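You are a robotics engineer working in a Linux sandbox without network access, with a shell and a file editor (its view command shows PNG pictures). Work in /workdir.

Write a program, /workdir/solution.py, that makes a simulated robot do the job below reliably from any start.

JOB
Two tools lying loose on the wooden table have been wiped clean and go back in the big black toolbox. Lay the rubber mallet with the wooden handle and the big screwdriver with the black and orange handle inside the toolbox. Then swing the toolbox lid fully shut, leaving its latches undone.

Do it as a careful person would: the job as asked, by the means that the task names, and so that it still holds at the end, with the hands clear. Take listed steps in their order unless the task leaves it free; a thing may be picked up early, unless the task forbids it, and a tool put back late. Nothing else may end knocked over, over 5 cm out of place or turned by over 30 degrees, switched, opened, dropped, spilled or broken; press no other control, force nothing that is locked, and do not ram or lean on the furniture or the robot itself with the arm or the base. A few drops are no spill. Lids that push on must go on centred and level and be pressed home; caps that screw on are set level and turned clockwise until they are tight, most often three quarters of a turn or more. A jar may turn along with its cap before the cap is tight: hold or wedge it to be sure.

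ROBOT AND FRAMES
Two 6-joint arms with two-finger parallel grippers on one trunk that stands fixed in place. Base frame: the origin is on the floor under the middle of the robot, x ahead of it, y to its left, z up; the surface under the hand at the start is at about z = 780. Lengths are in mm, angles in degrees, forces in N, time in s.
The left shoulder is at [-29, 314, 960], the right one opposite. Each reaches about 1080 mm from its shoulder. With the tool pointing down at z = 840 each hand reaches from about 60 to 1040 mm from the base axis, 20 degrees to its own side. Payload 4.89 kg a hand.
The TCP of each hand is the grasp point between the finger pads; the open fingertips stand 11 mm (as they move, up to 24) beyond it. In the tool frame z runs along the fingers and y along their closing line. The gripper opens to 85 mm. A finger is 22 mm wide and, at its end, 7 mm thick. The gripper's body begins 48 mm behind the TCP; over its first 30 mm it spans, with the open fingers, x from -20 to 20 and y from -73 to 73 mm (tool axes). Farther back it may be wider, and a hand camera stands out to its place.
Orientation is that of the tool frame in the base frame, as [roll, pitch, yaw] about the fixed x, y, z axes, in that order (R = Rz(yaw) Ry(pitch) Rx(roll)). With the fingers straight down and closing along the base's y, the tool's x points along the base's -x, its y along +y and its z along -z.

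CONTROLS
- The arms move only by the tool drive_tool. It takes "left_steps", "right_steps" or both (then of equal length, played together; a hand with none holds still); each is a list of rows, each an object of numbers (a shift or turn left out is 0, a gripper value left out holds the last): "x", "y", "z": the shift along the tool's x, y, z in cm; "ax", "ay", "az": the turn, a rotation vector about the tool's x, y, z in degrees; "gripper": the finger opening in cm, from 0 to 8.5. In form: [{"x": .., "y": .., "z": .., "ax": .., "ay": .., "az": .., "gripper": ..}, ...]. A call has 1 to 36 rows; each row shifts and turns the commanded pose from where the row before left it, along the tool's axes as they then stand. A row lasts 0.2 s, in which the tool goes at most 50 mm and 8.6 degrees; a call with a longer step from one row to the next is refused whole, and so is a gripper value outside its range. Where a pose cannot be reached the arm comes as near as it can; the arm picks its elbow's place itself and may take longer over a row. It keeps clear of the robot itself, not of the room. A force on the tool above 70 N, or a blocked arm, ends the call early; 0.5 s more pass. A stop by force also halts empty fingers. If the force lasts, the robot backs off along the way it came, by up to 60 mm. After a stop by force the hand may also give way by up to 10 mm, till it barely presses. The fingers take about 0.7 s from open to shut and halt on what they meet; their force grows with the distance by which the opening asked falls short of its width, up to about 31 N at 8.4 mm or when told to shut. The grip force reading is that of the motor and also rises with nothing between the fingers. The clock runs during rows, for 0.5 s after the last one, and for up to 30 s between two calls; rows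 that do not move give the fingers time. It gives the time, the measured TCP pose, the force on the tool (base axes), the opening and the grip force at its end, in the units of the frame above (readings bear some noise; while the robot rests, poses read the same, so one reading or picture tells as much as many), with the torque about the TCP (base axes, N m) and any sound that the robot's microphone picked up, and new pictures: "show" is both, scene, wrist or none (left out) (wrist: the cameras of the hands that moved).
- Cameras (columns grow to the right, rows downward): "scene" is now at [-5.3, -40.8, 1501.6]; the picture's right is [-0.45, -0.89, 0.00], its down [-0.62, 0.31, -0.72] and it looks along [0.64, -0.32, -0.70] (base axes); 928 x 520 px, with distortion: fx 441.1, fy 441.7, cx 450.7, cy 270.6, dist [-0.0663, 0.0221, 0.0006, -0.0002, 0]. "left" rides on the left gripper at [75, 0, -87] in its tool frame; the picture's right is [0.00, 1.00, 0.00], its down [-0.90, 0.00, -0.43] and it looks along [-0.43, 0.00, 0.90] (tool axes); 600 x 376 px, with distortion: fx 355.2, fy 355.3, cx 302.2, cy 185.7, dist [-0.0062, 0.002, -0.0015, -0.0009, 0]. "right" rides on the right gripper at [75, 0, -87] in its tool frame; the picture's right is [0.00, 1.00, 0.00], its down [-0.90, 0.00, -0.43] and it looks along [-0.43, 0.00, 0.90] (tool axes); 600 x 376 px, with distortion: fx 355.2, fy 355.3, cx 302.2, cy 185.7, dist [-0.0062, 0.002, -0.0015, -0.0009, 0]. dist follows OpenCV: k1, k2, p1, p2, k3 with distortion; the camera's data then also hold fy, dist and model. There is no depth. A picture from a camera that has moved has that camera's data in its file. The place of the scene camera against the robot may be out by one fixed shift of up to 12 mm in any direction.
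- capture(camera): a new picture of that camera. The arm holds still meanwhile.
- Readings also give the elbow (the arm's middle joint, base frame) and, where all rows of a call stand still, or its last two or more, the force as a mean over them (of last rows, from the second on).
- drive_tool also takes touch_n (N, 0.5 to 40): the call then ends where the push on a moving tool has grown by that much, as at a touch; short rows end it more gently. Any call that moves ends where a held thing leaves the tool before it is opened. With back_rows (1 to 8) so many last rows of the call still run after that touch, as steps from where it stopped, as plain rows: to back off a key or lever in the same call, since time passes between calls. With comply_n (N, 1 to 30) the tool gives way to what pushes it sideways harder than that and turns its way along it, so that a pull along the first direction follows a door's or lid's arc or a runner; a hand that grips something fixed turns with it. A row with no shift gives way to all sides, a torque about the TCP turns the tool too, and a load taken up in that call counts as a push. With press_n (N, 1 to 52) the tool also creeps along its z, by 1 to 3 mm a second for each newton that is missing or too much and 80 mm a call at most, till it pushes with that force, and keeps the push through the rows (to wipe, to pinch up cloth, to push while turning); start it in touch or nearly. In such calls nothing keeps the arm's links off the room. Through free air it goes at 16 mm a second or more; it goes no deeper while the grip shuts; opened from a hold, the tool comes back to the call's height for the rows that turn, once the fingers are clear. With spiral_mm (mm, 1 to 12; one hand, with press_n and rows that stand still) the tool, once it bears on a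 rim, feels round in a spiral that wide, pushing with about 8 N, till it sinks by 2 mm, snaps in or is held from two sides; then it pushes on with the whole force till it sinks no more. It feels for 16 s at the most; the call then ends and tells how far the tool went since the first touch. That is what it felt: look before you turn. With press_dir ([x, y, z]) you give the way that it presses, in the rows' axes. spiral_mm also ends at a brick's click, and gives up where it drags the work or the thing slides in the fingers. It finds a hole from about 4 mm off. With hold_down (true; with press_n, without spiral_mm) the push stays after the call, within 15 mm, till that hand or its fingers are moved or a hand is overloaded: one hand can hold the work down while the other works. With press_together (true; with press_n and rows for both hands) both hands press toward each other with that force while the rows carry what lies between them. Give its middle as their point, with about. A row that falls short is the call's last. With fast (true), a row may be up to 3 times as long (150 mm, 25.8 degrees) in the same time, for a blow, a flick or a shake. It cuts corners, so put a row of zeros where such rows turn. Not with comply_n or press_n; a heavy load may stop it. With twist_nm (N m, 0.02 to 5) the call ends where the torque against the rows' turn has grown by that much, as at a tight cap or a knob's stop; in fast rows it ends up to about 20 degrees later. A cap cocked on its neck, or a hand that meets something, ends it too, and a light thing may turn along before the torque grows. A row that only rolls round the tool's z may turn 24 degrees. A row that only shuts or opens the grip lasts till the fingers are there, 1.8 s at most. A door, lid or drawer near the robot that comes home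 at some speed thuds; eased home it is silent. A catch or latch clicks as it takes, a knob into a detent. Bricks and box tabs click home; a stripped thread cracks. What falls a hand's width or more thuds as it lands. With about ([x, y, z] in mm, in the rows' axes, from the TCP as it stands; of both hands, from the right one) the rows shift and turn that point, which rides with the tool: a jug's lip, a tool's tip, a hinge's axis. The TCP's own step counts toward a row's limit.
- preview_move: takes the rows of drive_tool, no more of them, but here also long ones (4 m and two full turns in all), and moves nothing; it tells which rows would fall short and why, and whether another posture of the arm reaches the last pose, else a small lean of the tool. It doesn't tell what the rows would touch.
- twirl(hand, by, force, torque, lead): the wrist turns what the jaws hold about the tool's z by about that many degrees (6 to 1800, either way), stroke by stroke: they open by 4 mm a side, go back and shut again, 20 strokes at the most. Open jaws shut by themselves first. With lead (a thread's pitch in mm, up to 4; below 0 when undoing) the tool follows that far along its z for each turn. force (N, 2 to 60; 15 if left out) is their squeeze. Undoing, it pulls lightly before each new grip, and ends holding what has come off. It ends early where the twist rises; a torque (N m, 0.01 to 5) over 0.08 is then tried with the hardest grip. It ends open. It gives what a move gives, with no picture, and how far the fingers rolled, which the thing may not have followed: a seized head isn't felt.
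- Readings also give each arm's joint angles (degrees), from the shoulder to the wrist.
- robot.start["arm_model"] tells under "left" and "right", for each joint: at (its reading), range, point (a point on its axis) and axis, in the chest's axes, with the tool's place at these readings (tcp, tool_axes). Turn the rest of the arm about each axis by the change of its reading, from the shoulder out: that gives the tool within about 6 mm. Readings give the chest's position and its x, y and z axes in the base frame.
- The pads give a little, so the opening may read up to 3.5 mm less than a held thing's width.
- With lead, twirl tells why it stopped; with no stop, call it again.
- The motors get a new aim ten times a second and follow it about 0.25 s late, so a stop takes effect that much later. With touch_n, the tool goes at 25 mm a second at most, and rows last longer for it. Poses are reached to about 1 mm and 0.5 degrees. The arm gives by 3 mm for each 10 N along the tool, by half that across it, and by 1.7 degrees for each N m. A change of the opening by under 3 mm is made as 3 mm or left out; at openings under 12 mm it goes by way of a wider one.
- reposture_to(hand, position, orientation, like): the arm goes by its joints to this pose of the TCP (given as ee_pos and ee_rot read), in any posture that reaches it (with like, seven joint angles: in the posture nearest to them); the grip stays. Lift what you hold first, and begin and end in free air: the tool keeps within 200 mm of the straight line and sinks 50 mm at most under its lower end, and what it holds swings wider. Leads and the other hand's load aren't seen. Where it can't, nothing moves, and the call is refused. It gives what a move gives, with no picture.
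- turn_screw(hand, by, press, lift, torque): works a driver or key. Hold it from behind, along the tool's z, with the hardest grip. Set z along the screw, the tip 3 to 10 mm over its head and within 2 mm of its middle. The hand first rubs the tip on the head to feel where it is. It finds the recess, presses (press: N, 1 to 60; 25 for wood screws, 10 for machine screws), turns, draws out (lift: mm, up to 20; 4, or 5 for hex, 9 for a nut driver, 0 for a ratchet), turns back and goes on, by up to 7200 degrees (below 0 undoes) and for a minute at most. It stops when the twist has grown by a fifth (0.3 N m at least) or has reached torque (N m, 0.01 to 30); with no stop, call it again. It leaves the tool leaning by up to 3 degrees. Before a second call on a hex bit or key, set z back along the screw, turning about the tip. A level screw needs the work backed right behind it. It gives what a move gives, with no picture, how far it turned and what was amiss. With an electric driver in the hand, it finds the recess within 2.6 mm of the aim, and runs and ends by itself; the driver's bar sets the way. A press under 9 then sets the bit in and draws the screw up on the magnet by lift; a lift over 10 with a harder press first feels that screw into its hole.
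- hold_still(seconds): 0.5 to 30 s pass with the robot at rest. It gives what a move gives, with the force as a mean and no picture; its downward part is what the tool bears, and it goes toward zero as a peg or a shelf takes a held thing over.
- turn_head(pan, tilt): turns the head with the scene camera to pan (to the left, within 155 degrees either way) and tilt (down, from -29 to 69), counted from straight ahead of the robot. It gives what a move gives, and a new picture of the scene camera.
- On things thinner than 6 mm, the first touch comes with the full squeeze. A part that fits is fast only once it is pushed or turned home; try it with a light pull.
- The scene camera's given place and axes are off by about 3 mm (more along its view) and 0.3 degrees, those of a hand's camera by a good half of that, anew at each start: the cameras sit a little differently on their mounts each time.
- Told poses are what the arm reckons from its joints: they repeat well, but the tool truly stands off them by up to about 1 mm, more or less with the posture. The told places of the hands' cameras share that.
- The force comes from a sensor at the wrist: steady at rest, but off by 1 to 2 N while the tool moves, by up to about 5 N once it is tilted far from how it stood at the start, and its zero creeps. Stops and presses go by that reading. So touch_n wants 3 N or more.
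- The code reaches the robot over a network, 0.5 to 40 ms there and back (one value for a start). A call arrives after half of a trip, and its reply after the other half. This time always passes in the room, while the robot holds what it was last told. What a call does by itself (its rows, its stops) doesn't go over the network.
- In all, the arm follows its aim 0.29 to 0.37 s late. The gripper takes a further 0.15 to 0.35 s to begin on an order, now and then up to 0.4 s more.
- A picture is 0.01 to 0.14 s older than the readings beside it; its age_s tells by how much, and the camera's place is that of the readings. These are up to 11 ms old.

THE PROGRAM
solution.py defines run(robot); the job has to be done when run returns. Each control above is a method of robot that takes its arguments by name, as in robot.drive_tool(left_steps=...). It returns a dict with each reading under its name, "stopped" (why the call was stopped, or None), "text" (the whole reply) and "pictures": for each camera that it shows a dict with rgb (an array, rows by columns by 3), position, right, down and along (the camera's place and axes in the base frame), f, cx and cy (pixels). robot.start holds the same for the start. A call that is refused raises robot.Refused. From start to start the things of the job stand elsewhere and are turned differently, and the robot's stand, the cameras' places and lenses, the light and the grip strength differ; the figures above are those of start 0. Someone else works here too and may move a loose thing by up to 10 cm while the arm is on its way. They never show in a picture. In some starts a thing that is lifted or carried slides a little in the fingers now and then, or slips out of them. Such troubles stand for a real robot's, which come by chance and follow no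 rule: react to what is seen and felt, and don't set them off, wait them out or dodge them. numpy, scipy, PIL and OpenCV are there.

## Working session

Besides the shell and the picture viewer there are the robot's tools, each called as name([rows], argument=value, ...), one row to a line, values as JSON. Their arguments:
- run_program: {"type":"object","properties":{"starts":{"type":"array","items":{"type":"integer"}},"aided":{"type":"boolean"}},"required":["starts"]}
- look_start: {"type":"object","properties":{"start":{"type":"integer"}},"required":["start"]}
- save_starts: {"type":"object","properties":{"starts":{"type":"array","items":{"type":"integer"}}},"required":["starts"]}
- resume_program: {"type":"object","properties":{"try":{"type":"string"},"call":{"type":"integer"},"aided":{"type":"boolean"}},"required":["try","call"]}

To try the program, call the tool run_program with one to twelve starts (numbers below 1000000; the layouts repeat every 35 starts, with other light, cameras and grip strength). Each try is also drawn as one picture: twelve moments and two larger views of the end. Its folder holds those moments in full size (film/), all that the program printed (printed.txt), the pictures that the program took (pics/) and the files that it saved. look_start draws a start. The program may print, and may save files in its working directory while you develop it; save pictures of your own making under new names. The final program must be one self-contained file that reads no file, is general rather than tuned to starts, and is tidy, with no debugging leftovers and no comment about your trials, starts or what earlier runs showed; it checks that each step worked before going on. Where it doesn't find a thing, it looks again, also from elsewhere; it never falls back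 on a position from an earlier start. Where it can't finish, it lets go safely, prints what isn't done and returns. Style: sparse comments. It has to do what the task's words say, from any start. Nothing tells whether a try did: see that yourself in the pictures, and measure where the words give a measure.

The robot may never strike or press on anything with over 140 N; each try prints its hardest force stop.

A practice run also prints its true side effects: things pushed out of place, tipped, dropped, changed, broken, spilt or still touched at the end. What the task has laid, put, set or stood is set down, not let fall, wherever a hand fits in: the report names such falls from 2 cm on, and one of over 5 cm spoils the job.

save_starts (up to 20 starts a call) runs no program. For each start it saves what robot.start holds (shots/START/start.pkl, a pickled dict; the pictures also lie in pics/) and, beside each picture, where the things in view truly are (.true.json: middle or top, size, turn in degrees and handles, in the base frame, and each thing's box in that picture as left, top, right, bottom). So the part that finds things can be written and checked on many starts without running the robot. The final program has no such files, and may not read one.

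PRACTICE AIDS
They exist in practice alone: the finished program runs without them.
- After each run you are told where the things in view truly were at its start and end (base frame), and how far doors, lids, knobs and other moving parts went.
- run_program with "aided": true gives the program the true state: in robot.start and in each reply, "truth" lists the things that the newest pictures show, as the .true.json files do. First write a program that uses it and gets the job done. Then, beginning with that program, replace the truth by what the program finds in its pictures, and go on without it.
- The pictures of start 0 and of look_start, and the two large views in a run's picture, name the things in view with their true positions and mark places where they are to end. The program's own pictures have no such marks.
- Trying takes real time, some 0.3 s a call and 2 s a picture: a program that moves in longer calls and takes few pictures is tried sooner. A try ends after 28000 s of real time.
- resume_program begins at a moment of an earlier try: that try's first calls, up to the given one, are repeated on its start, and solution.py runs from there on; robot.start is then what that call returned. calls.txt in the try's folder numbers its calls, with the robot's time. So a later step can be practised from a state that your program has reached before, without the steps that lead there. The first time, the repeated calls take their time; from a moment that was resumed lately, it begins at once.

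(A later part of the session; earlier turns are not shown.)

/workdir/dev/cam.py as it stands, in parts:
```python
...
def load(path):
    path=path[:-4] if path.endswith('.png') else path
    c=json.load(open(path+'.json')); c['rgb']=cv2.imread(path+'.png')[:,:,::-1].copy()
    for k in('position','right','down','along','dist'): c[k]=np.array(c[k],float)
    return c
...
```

run_program(starts=[7019,7059,7095,7132,7170,7206,7238,7267,7283,7320,7363,7403])

```text
start 7019: the program ran to its end; ended at 152 s after 59 calls; force stops 0; side effects: none; picture: runs/020_start7019/film.png
truly, at the start (base frame, mm): rubber mallet middle [380.0, -599.0, 802.0], turned 90.0 degrees; toolbox top [900.0, -396.0, 784.0], turned 90.0 degrees; black and orange flat screwdriver middle [278.0, -155.0, 792.0], turned -43.0 degrees; toolbox lid middle [900.0, -643.0, 1046.0], turned to 112.0 degrees (shut 0.0, open 112.0)
truly, at the end (base frame, mm): rubber mallet middle [780.0, -361.0, 806.0], turned 180.0 degrees; black and orange flat screwdriver middle [810.0, -435.0, 797.0], turned 0.0 degrees; toolbox lid middle [900.0, -396.0, 983.0], turned to -0.0 degrees (shut 0.0, open 112.0)
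truly, parts that move: toolbox lid turns from 0 (shut) to 112 (open) degrees: 112 at the start, -0 to 112 on the way, -0 at the end; chair-end toolbox latch turns from 0 (shut) to 165 (open) degrees: 165 at the start, 165 to 165 on the way, 165 at the end; bit case lid turns from 0 (shut) to 100 (open) degrees: -0 at the start, -0 to -0 on the way, -0 at the end; bit case clasp turns from 0 (shut) to 85 (open) degrees: 0 at the start, 0 to 0 on the way, 0 at the end; carrying handle turns from 0 (shut) to 90 (open) degrees: -0 at the start, -0 to -0 on the way, -0 at the end
Both tools lie in the toolbox and its lid is shut.

start 7059: the program ran to its end; ended at 150 s after 59 calls; force stops 0; side effects: none; picture: runs/020_start7059/film.png
truly, at the start (base frame, mm): rubber mallet middle [380.0, -699.0, 802.0], turned 90.0 degrees; toolbox top [900.0, -496.0, 784.0], turned 90.0 degrees; black and orange flat screwdriver middle [289.0, -144.0, 792.0], turned 99.0 degrees; toolbox lid middle [900.0, -743.0, 1046.0], turned to 112.0 degrees (shut 0.0, open 112.0)
truly, at the end (base frame, mm): rubber mallet middle [781.0, -459.0, 806.0], turned -180.0 degrees; black and orange flat screwdriver middle [789.0, -534.0, 797.0], turned -179.0 degrees; toolbox lid middle [900.0, -495.0, 983.0], turned to -0.0 degrees (shut 0.0, open 112.0)
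truly, parts that move: toolbox lid turns from 0 (shut) to 112 (open) degrees: 112 at the start, -0 to 112 on the way, -0 at the end; chair-end toolbox latch turns from 0 (shut) to 165 (open) degrees: 165 at the start, 165 to 165 on the way, 165 at the end; bit case lid turns from 0 (shut) to 100 (open) degrees: -0 at the start, -0 to -0 on the way, -0 at the end; bit case clasp turns from 0 (shut) to 85 (open) degrees: 0 at the start, 0 to 0 on the way, 0 at the end; front-end toolbox latch turns from 0 (shut) to 165 (open) degrees: 165 at the start, 165 to 165 on the way, 165 at the end; combination pliers arm turns from 0 (shut) to 38 (open) degrees: 0 at the start, 0 to 0 on the way, 0 at the end; carrying handle turns from 0 (shut) to 90 (open) degrees: -0 at the start, -0 to -0 on the way, -0 at the end
Both tools lie in the toolbox and its lid is shut.

start 7095: the program ran to its end; ended at 148 s after 59 calls; force stops 0; side effects: none; picture: runs/020_start7095/film.png
truly, at the start (base frame, mm): rubber mallet middle [380.0, -649.0, 802.0], turned 90.0 degrees; toolbox top [900.0, -446.0, 784.0], turned 90.0 degrees; black and orange flat screwdriver middle [361.0, -232.0, 792.0], turned -93.0 degrees; toolbox lid middle [900.0, -693.0, 1046.0], turned to 112.0 degrees (shut 0.0, open 112.0)
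truly, at the end (base frame, mm): rubber mallet middle [781.0, -407.0, 806.0], turned -180.0 degrees; toolbox top [900.0, -446.0, 784.0], turned 90.0 degrees; black and orange flat screwdriver middle [775.0, -481.0, 797.0], turned -180.0 degrees; toolbox lid middle [900.0, -446.0, 983.0], turned to -0.0 degrees (shut 0.0, open 112.0)
truly, parts that move: toolbox lid turns from 0 (shut) to 112 (open) degrees: 112 at the start, -0 to 112 on the way, -0 at the end; chair-end toolbox latch turns from 0 (shut) to 165 (open) degrees: 165 at the start, 165 to 165 on the way, 165 at the end; bit case lid turns from 0 (shut) to 100 (open) degrees: -0 at the start, -0 to -0 on the way, -0 at the end; bit case clasp turns from 0 (shut) to 85 (open) degrees: 0 at the start, 0 to 0 on the way, 0 at the end; combination pliers arm turns from 0 (shut) to 38 (open) degrees: 0 at the start, 0 to 0 on the way, 0 at the end; front-end toolbox latch turns from 0 (shut) to 165 (open) degrees: 165 at the start, 165 to 165 on the way, 165 at the end; carrying handle turns from 0 (shut) to 90 (open) degrees: -0 at the start, -0 to -0 on the way, -0 at the end
Both tools lie in the toolbox and its lid is shut.

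start 7132: the program ran to its end; ended at 156 s after 60 calls; force stops 0; side effects: none; picture: runs/020_start7132/film.png
truly, at the start (base frame, mm): rubber mallet middle [441.0, -667.0, 802.0], turned 83.0 degrees; toolbox top [900.0, -446.0, 784.0], turned 90.0 degrees; black and orange flat screwdriver middle [319.0, -200.0, 792.0], turned -167.0 degrees; toolbox lid middle [900.0, -693.0, 1046.0], turned to 112.0 degrees (shut 0.0, open 112.0)
truly, at the end (base frame, mm): rubber mallet middle [780.0, -408.0, 806.0], turned 180.0 degrees; black and orange flat screwdriver middle [779.0, -484.0, 797.0], turned -180.0 degrees; toolbox lid middle [900.0, -446.0, 983.0], turned to -0.0 degrees (shut 0.0, open 112.0)
truly, parts that move: toolbox lid turns from 0 (shut) to 112 (open) degrees: 112 at the start, -0 to 112 on the way, -0 at the end; chair-end toolbox latch turns from 0 (shut) to 165 (open) degrees: 165 at the start, 165 to 165 on the way, 165 at the end; bit case lid turns from 0 (shut) to 100 (open) degrees: -0 at the start, -0 to -0 on the way, -0 at the end; bit case clasp turns from 0 (shut) to 85 (open) degrees: 0 at the start, 0 to 0 on the way, 0 at the end; combination pliers arm turns from 0 (shut) to 38 (open) degrees: 0 at the start, 0 to 0 on the way, 0 at the end; front-end toolbox latch turns from 0 (shut) to 165 (open) degrees: 165 at the start, 165 to 165 on the way, 165 at the end; carrying handle turns from 0 (shut) to 90 (open) degrees: -0 at the start, -0 to -0 on the way, -0 at the end
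Both tools lie in the toolbox and its lid is shut.

start 7170: the program ran to its end; ended at 149 s after 59 calls; force stops 0; side effects: none; picture: runs/020_start7170/film.png
truly, at the start (base frame, mm): rubber mallet middle [430.0, -649.0, 802.0], turned 90.0 degrees; toolbox top [950.0, -446.0, 784.0], turned 90.0 degrees; black and orange flat screwdriver middle [379.0, -203.0, 792.0], turned -41.0 degrees; toolbox lid middle [950.0, -693.0, 1046.0], turned to 112.0 degrees (shut 0.0, open 112.0)
truly, at the end (base frame, mm): rubber mallet middle [830.0, -406.0, 806.0], turned -180.0 degrees; black and orange flat screwdriver middle [850.0, -482.0, 797.0], turned -1.0 degrees; toolbox lid middle [950.0, -446.0, 983.0], turned to -0.0 degrees (shut 0.0, open 112.0)
truly, parts that move: toolbox lid turns from 0 (shut) to 112 (open) degrees: 112 at the start, -0 to 112 on the way, -0 at the end; chair-end toolbox latch turns from 0 (shut) to 165 (open) degrees: 165 at the start, 165 to 165 on the way, 165 at the end; bit case lid turns from 0 (shut) to 100 (open) degrees: -0 at the start, -0 to -0 on the way, -0 at the end; bit case clasp turns from 0 (shut) to 85 (open) degrees: 0 at the start, 0 to 0 on the way, 0 at the end; carrying handle turns from 0 (shut) to 90 (open) degrees: -0 at the start, -0 to -0 on the way, -0 at the end
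Both tools lie in the toolbox and its lid is shut.

start 7206: the program ran to its end; ended at 146 s after 59 calls; force stops 0; side effects: none; picture: runs/020_start7206/film.png
truly, at the start (base frame, mm): rubber mallet middle [460.0, -495.0, 802.0], turned 95.0 degrees; toolbox top [900.0, -446.0, 784.0], turned 90.0 degrees; black and orange flat screwdriver middle [332.0, -186.0, 792.0], turned -7.0 degrees; toolbox lid middle [900.0, -693.0, 1046.0], turned to 112.0 degrees (shut 0.0, open 112.0)
truly, at the end (base frame, mm): rubber mallet middle [783.0, -408.0, 806.0], turned -180.0 degrees; toolbox top [900.0, -446.0, 784.0], turned 90.0 degrees; black and orange flat screwdriver middle [812.0, -481.0, 797.0], turned -1.0 degrees; toolbox lid middle [900.0, -446.0, 983.0], turned to -0.0 degrees (shut 0.0, open 112.0)
truly, parts that move: toolbox lid turns from 0 (shut) to 112 (open) degrees: 112 at the start, -0 to 112 on the way, -0 at the end; chair-end toolbox latch turns from 0 (shut) to 165 (open) degrees: 165 at the start, 165 to 165 on the way, 165 at the end; bit case lid turns from 0 (shut) to 100 (open) degrees: -0 at the start, -0 to -0 on the way, -0 at the end; bit case clasp turns from 0 (shut) to 85 (open) degrees: 0 at the start, 0 to 0 on the way, 0 at the end; carrying handle turns from 0 (shut) to 90 (open) degrees: -0 at the start, -0 to -0 on the way, -0 at the end
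Both tools lie in the toolbox and its lid is shut.

start 7238: the program ran to its end; ended at 159 s after 60 calls; force stops 0; side effects: none; picture: runs/020_start7238/film.png
truly, at the start (base frame, mm): rubber mallet middle [528.0, -766.0, 802.0], turned 164.0 degrees; toolbox top [900.0, -496.0, 784.0], turned 90.0 degrees; black and orange flat screwdriver middle [247.0, -134.0, 792.0], turned 119.0 degrees; toolbox lid middle [900.0, -743.0, 1046.0], turned to 112.0 degrees (shut 0.0, open 112.0)
truly, at the end (base frame, mm): toolbox top [900.0, -495.0, 784.0], turned 90.0 degrees; black and orange flat screwdriver middle [787.0, -533.0, 797.0], turned -179.0 degrees; toolbox lid middle [900.0, -495.0, 983.0], turned to -0.0 degrees (shut 0.0, open 112.0)
truly, parts that move: toolbox lid turns from 0 (shut) to 112 (open) degrees: 112 at the start, -0 to 112 on the way, -0 at the end; chair-end toolbox latch turns from 0 (shut) to 165 (open) degrees: 165 at the start, 165 to 165 on the way, 165 at the end; bit case lid turns from 0 (shut) to 100 (open) degrees: -0 at the start, -0 to -0 on the way, -0 at the end; bit case clasp turns from 0 (shut) to 85 (open) degrees: 0 at the start, 0 to 0 on the way, 0 at the end; front-end toolbox latch turns from 0 (shut) to 165 (open) degrees: 165 at the start, 165 to 165 on the way, 165 at the end; combination pliers arm turns from 0 (shut) to 38 (open) degrees: 0 at the start, 0 to 0 on the way, 0 at the end; carrying handle turns from 0 (shut) to 90 (open) degrees: -0 at the start, -0 to -0 on the way, -0 at the end
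Both tools lie in the toolbox and its lid is shut.

start 7267: the program ran to its end; ended at 151 s after 59 calls; force stops 0; side effects: none; picture: runs/020_start7267/film.png
truly, at the start (base frame, mm): rubber mallet middle [486.0, -754.0, 802.0], turned 139.0 degrees; toolbox top [900.0, -446.0, 784.0], turned 90.0 degrees; black and orange flat screwdriver middle [269.0, -89.0, 792.0], turned -118.0 degrees; toolbox lid middle [900.0, -693.0, 1046.0], turned to 112.0 degrees (shut 0.0, open 112.0)
truly, at the end (base frame, mm): rubber mallet middle [782.0, -409.0, 806.0], turned -180.0 degrees; toolbox top [900.0, -445.0, 784.0], turned 90.0 degrees; black and orange flat screwdriver middle [791.0, -488.0, 797.0], turned -180.0 degrees; toolbox lid middle [900.0, -445.0, 983.0], turned to -0.0 degrees (shut 0.0, open 112.0)
truly, parts that move: toolbox lid turns from 0 (shut) to 112 (open) degrees: 112 at the start, -0 to 112 on the way, -0 at the end; chair-end toolbox latch turns from 0 (shut) to 165 (open) degrees: 165 at the start, 165 to 165 on the way, 165 at the end; bit case lid turns from 0 (shut) to 100 (open) degrees: -0 at the start, -0 to -0 on the way, -0 at the end; bit case clasp turns from 0 (shut) to 85 (open) degrees: 0 at the start, 0 to 0 on the way, 0 at the end; front-end toolbox latch turns from 0 (shut) to 165 (open) degrees: 165 at the start, 165 to 165 on the way, 165 at the end; combination pliers arm turns from 0 (shut) to 38 (open) degrees: 0 at the start, 0 to 0 on the way, 0 at the end; carrying handle turns from 0 (shut) to 90 (open) degrees: -0 at the start, -0 to -0 on the way, -0 at the end
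Both tools lie in the toolbox and its lid is shut.

start 7283: the program ran to its end; ended at 150 s after 59 calls; force stops 0; side effects: none; picture: runs/020_start7283/film.png
truly, at the start (base frame, mm): rubber mallet middle [508.0, -455.0, 802.0], turned 89.0 degrees; toolbox top [950.0, -396.0, 784.0], turned 90.0 degrees; black and orange flat screwdriver middle [323.0, -5.0, 792.0], turned 129.0 degrees; toolbox lid middle [950.0, -643.0, 1046.0], turned to 112.0 degrees (shut 0.0, open 112.0)
truly, at the end (base frame, mm): rubber mallet middle [832.0, -358.0, 806.0], turned 180.0 degrees; black and orange flat screwdriver middle [831.0, -434.0, 797.0], turned -178.0 degrees; toolbox lid middle [950.0, -395.0, 983.0], turned to -0.0 degrees (shut 0.0, open 112.0)
truly, parts that move: toolbox lid turns from 0 (shut) to 112 (open) degrees: 112 at the start, -0 to 112 on the way, -0 at the end; chair-end toolbox latch turns from 0 (shut) to 165 (open) degrees: 165 at the start, 165 to 165 on the way, 165 at the end; bit case lid turns from 0 (shut) to 100 (open) degrees: -0 at the start, -0 to -0 on the way, -0 at the end; bit case clasp turns from 0 (shut) to 85 (open) degrees: 0 at the start, 0 to 0 on the way, 0 at the end; combination pliers arm turns from 0 (shut) to 38 (open) degrees: 0 at the start, 0 to 0 on the way, 0 at the end; front-end toolbox latch turns from 0 (shut) to 165 (open) degrees: 165 at the start, 165 to 165 on the way, 165 at the end; carrying handle turns from 0 (shut) to 90 (open) degrees: -0 at the start, -0 to -0 on the way, -0 at the end
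Both tools lie in the toolbox and its lid is shut.

start 7320: the program ran to its end; ended at 149 s after 59 calls; force stops 0; side effects: none; picture: runs/020_start7320/film.png
truly, at the start (base frame, mm): rubber mallet middle [451.0, -574.0, 802.0], turned 94.0 degrees; toolbox top [900.0, -446.0, 784.0], turned 90.0 degrees; black and orange flat screwdriver middle [426.0, 21.0, 792.0], turned 64.0 degrees; toolbox lid middle [900.0, -693.0, 1046.0], turned to 112.0 degrees (shut 0.0, open 112.0)
truly, at the end (base frame, mm): rubber mallet middle [783.0, -405.0, 806.0], turned 180.0 degrees; toolbox top [900.0, -445.0, 784.0], turned 90.0 degrees; black and orange flat screwdriver middle [802.0, -481.0, 797.0], turned -1.0 degrees; toolbox lid middle [900.0, -445.0, 983.0], turned to -0.0 degrees (shut 0.0, open 112.0)
truly, parts that move: toolbox lid turns from 0 (shut) to 112 (open) degrees: 112 at the start, -0 to 112 on the way, -0 at the end; chair-end toolbox latch turns from 0 (shut) to 165 (open) degrees: 165 at the start, 165 to 165 on the way, 165 at the end; bit case lid turns from 0 (shut) to 100 (open) degrees: -0 at the start, -0 to -0 on the way, -0 at the end; bit case clasp turns from 0 (shut) to 85 (open) degrees: 0 at the start, 0 to 0 on the way, 0 at the end; carrying handle turns from 0 (shut) to 90 (open) degrees: -0 at the start, -0 to -0 on the way, -0 at the end
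Both tools lie in the toolbox and its lid is shut.

start 7363: the program ran to its end; ended at 151 s after 60 calls; force stops 0; side effects: none; picture: runs/020_start7363/film.png
truly, at the start (base frame, mm): rubber mallet middle [501.0, -482.0, 802.0], turned -80.0 degrees; toolbox top [950.0, -396.0, 784.0], turned 90.0 degrees; black and orange flat screwdriver middle [336.0, 87.0, 792.0], turned 99.0 degrees; toolbox lid middle [950.0, -643.0, 1046.0], turned to 112.0 degrees (shut 0.0, open 112.0)
truly, at the end (base frame, mm): rubber mallet middle [834.0, -356.0, 806.0], turned -180.0 degrees; black and orange flat screwdriver middle [829.0, -433.0, 797.0], turned 180.0 degrees; toolbox lid middle [950.0, -395.0, 983.0], turned to -0.0 degrees (shut 0.0, open 112.0)
truly, parts that move: toolbox lid turns from 0 (shut) to 112 (open) degrees: 112 at the start, -0 to 112 on the way, -0 at the end; chair-end toolbox latch turns from 0 (shut) to 165 (open) degrees: 165 at the start, 165 to 165 on the way, 165 at the end; bit case lid turns from 0 (shut) to 100 (open) degrees: -0 at the start, -0 to -0 on the way, -0 at the end; bit case clasp turns from 0 (shut) to 85 (open) degrees: 0 at the start, 0 to 0 on the way, 0 at the end; combination pliers arm turns from 0 (shut) to 38 (open) degrees: 0 at the start, 0 to 0 on the way, 0 at the end; front-end toolbox latch turns from 0 (shut) to 165 (open) degrees: 165 at the start, 165 to 165 on the way, 165 at the end; carrying handle turns from 0 (shut) to 90 (open) degrees: -0 at the start, -0 to -0 on the way, -0 at the end
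Both tools lie in the toolbox and its lid is shut.

start 7403: the program ran to its end; ended at 148 s after 59 calls; force stops 0; side effects: none; picture: runs/020_start7403/film.png
truly, at the start (base frame, mm): rubber mallet middle [511.0, -595.0, 802.0], turned 87.0 degrees; toolbox top [950.0, -396.0, 784.0], turned 90.0 degrees; black and orange flat screwdriver middle [378.0, -187.0, 792.0], turned 103.0 degrees; toolbox lid middle [950.0, -643.0, 1046.0], turned to 112.0 degrees (shut 0.0, open 112.0)
truly, at the end (base frame, mm): rubber mallet middle [832.0, -356.0, 806.0], turned 180.0 degrees; black and orange flat screwdriver middle [790.0, -432.0, 797.0], turned -179.0 degrees; toolbox lid middle [950.0, -395.0, 983.0], turned to -0.0 degrees (shut 0.0, open 112.0)
truly, parts that move: toolbox lid turns from 0 (shut) to 112 (open) degrees: 112 at the start, -0 to 112 on the way, -0 at the end; chair-end toolbox latch turns from 0 (shut) to 165 (open) degrees: 165 at the start, 165 to 165 on the way, 165 at the end; bit case lid turns from 0 (shut) to 100 (open) degrees: -0 at the start, -0 to -0 on the way, -0 at the end; bit case clasp turns from 0 (shut) to 85 (open) degrees: 0 at the start, 0 to 0 on the way, 0 at the end; combination pliers arm turns from 0 (shut) to 38 (open) degrees: 0 at the start, 0 to 0 on the way, 0 at the end; carrying handle turns from 0 (shut) to 90 (open) degrees: -0 at the start, -0 to -0 on the way, -0 at the end
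Both tools lie in the toolbox and its lid is shut.
```

```bash
cd /workdir && python3 - <<'E'
import glob,json,cv2,numpy as np
top=[];bot=[]
for r in ('019_start3721','019_start3757','020_start7238'):
    fs=[f for f in sorted(glob.glob(f'runs/{r}/pics/*_right.json')) if abs(json.load(open(f))['position'][2]-1319)<4]
    top.append(cv2.imread(fs[-2].replace('json','png'))); bot.append(cv2.imread(fs[-1].replace('json','png')))
cv2.imwrite('dev/vend.png',(255*(np.vstack([np.hstack(top),np.hstack(bot)])/255.)**.75).astype(np.uint8))
E
md5sum solution.py; cat runs/019_start3757/calls.txt | sed -n 20,48p; cat runs/01[89]_*/printed.txt runs/020_*/printed.txt | sort | uniq -c | sort -rn | head -5; for d in runs/018_* runs/019_* runs/020_*; do echo -n "$(wc -l < $d/calls.txt) "; done
```

```text
5e9ef919b747a218fa4c8ae8e8bf96d9  solution.py
20 45.8 s drive_tool
21 47.0 s drive_tool
22 50.0 s drive_tool
23 52.2 s drive_tool
24 53.6 s drive_tool
25 53.6 s capture
26 58.2 s drive_tool
27 58.2 s capture
28 60.0 s drive_tool
29 65.7 s drive_tool
30 65.7 s capture
31 71.3 s drive_tool
32 72.5 s drive_tool
33 72.6 s capture
34 74.4 s drive_tool
35 80.0 s drive_tool
36 83.8 s drive_tool
37 85.6 s drive_tool
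38 87.4 s drive_tool
39 92.7 s drive_tool
40 99.8 s drive_tool
41 103.8 s drive_tool
42 105.4 s drive_tool
43 108.4 s drive_tool
44 110.8 s drive_tool
45 112.2 s drive_tool
46 112.3 s capture
47 112.7 s capture
48 116.8 s drive_tool
     36 Both tools lie in the toolbox and its lid is shut.
59 60 60 59 59 59 59 60 59 59 59 59 59 59 60 59 60 61 59 64 59 59 59 61 59 59 59 60 59 59 60 59 59 59 60 59 
```

View /workdir/dev/vend.png

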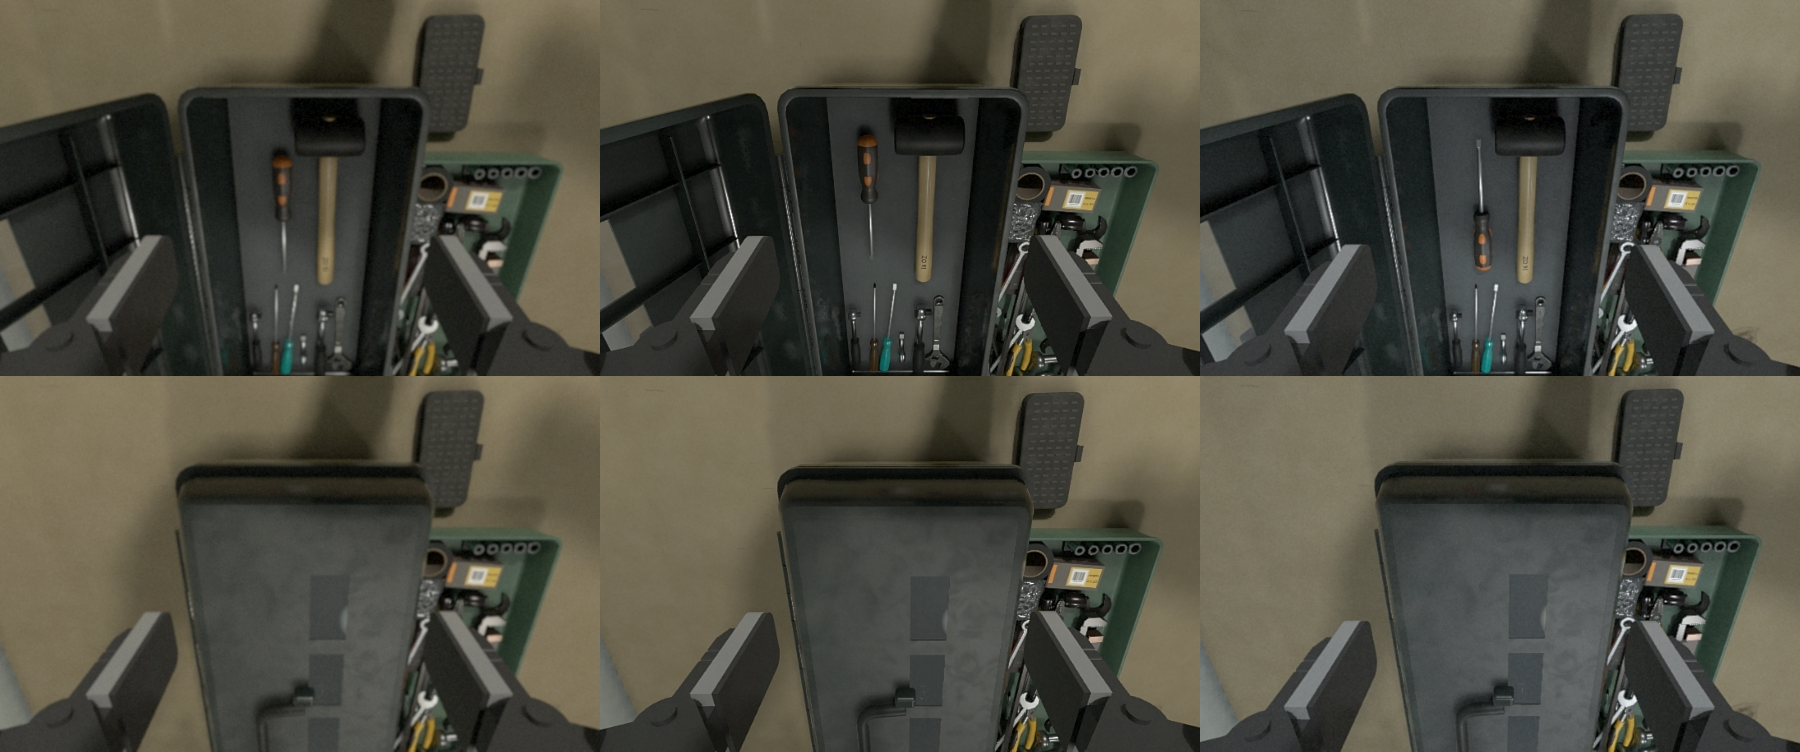

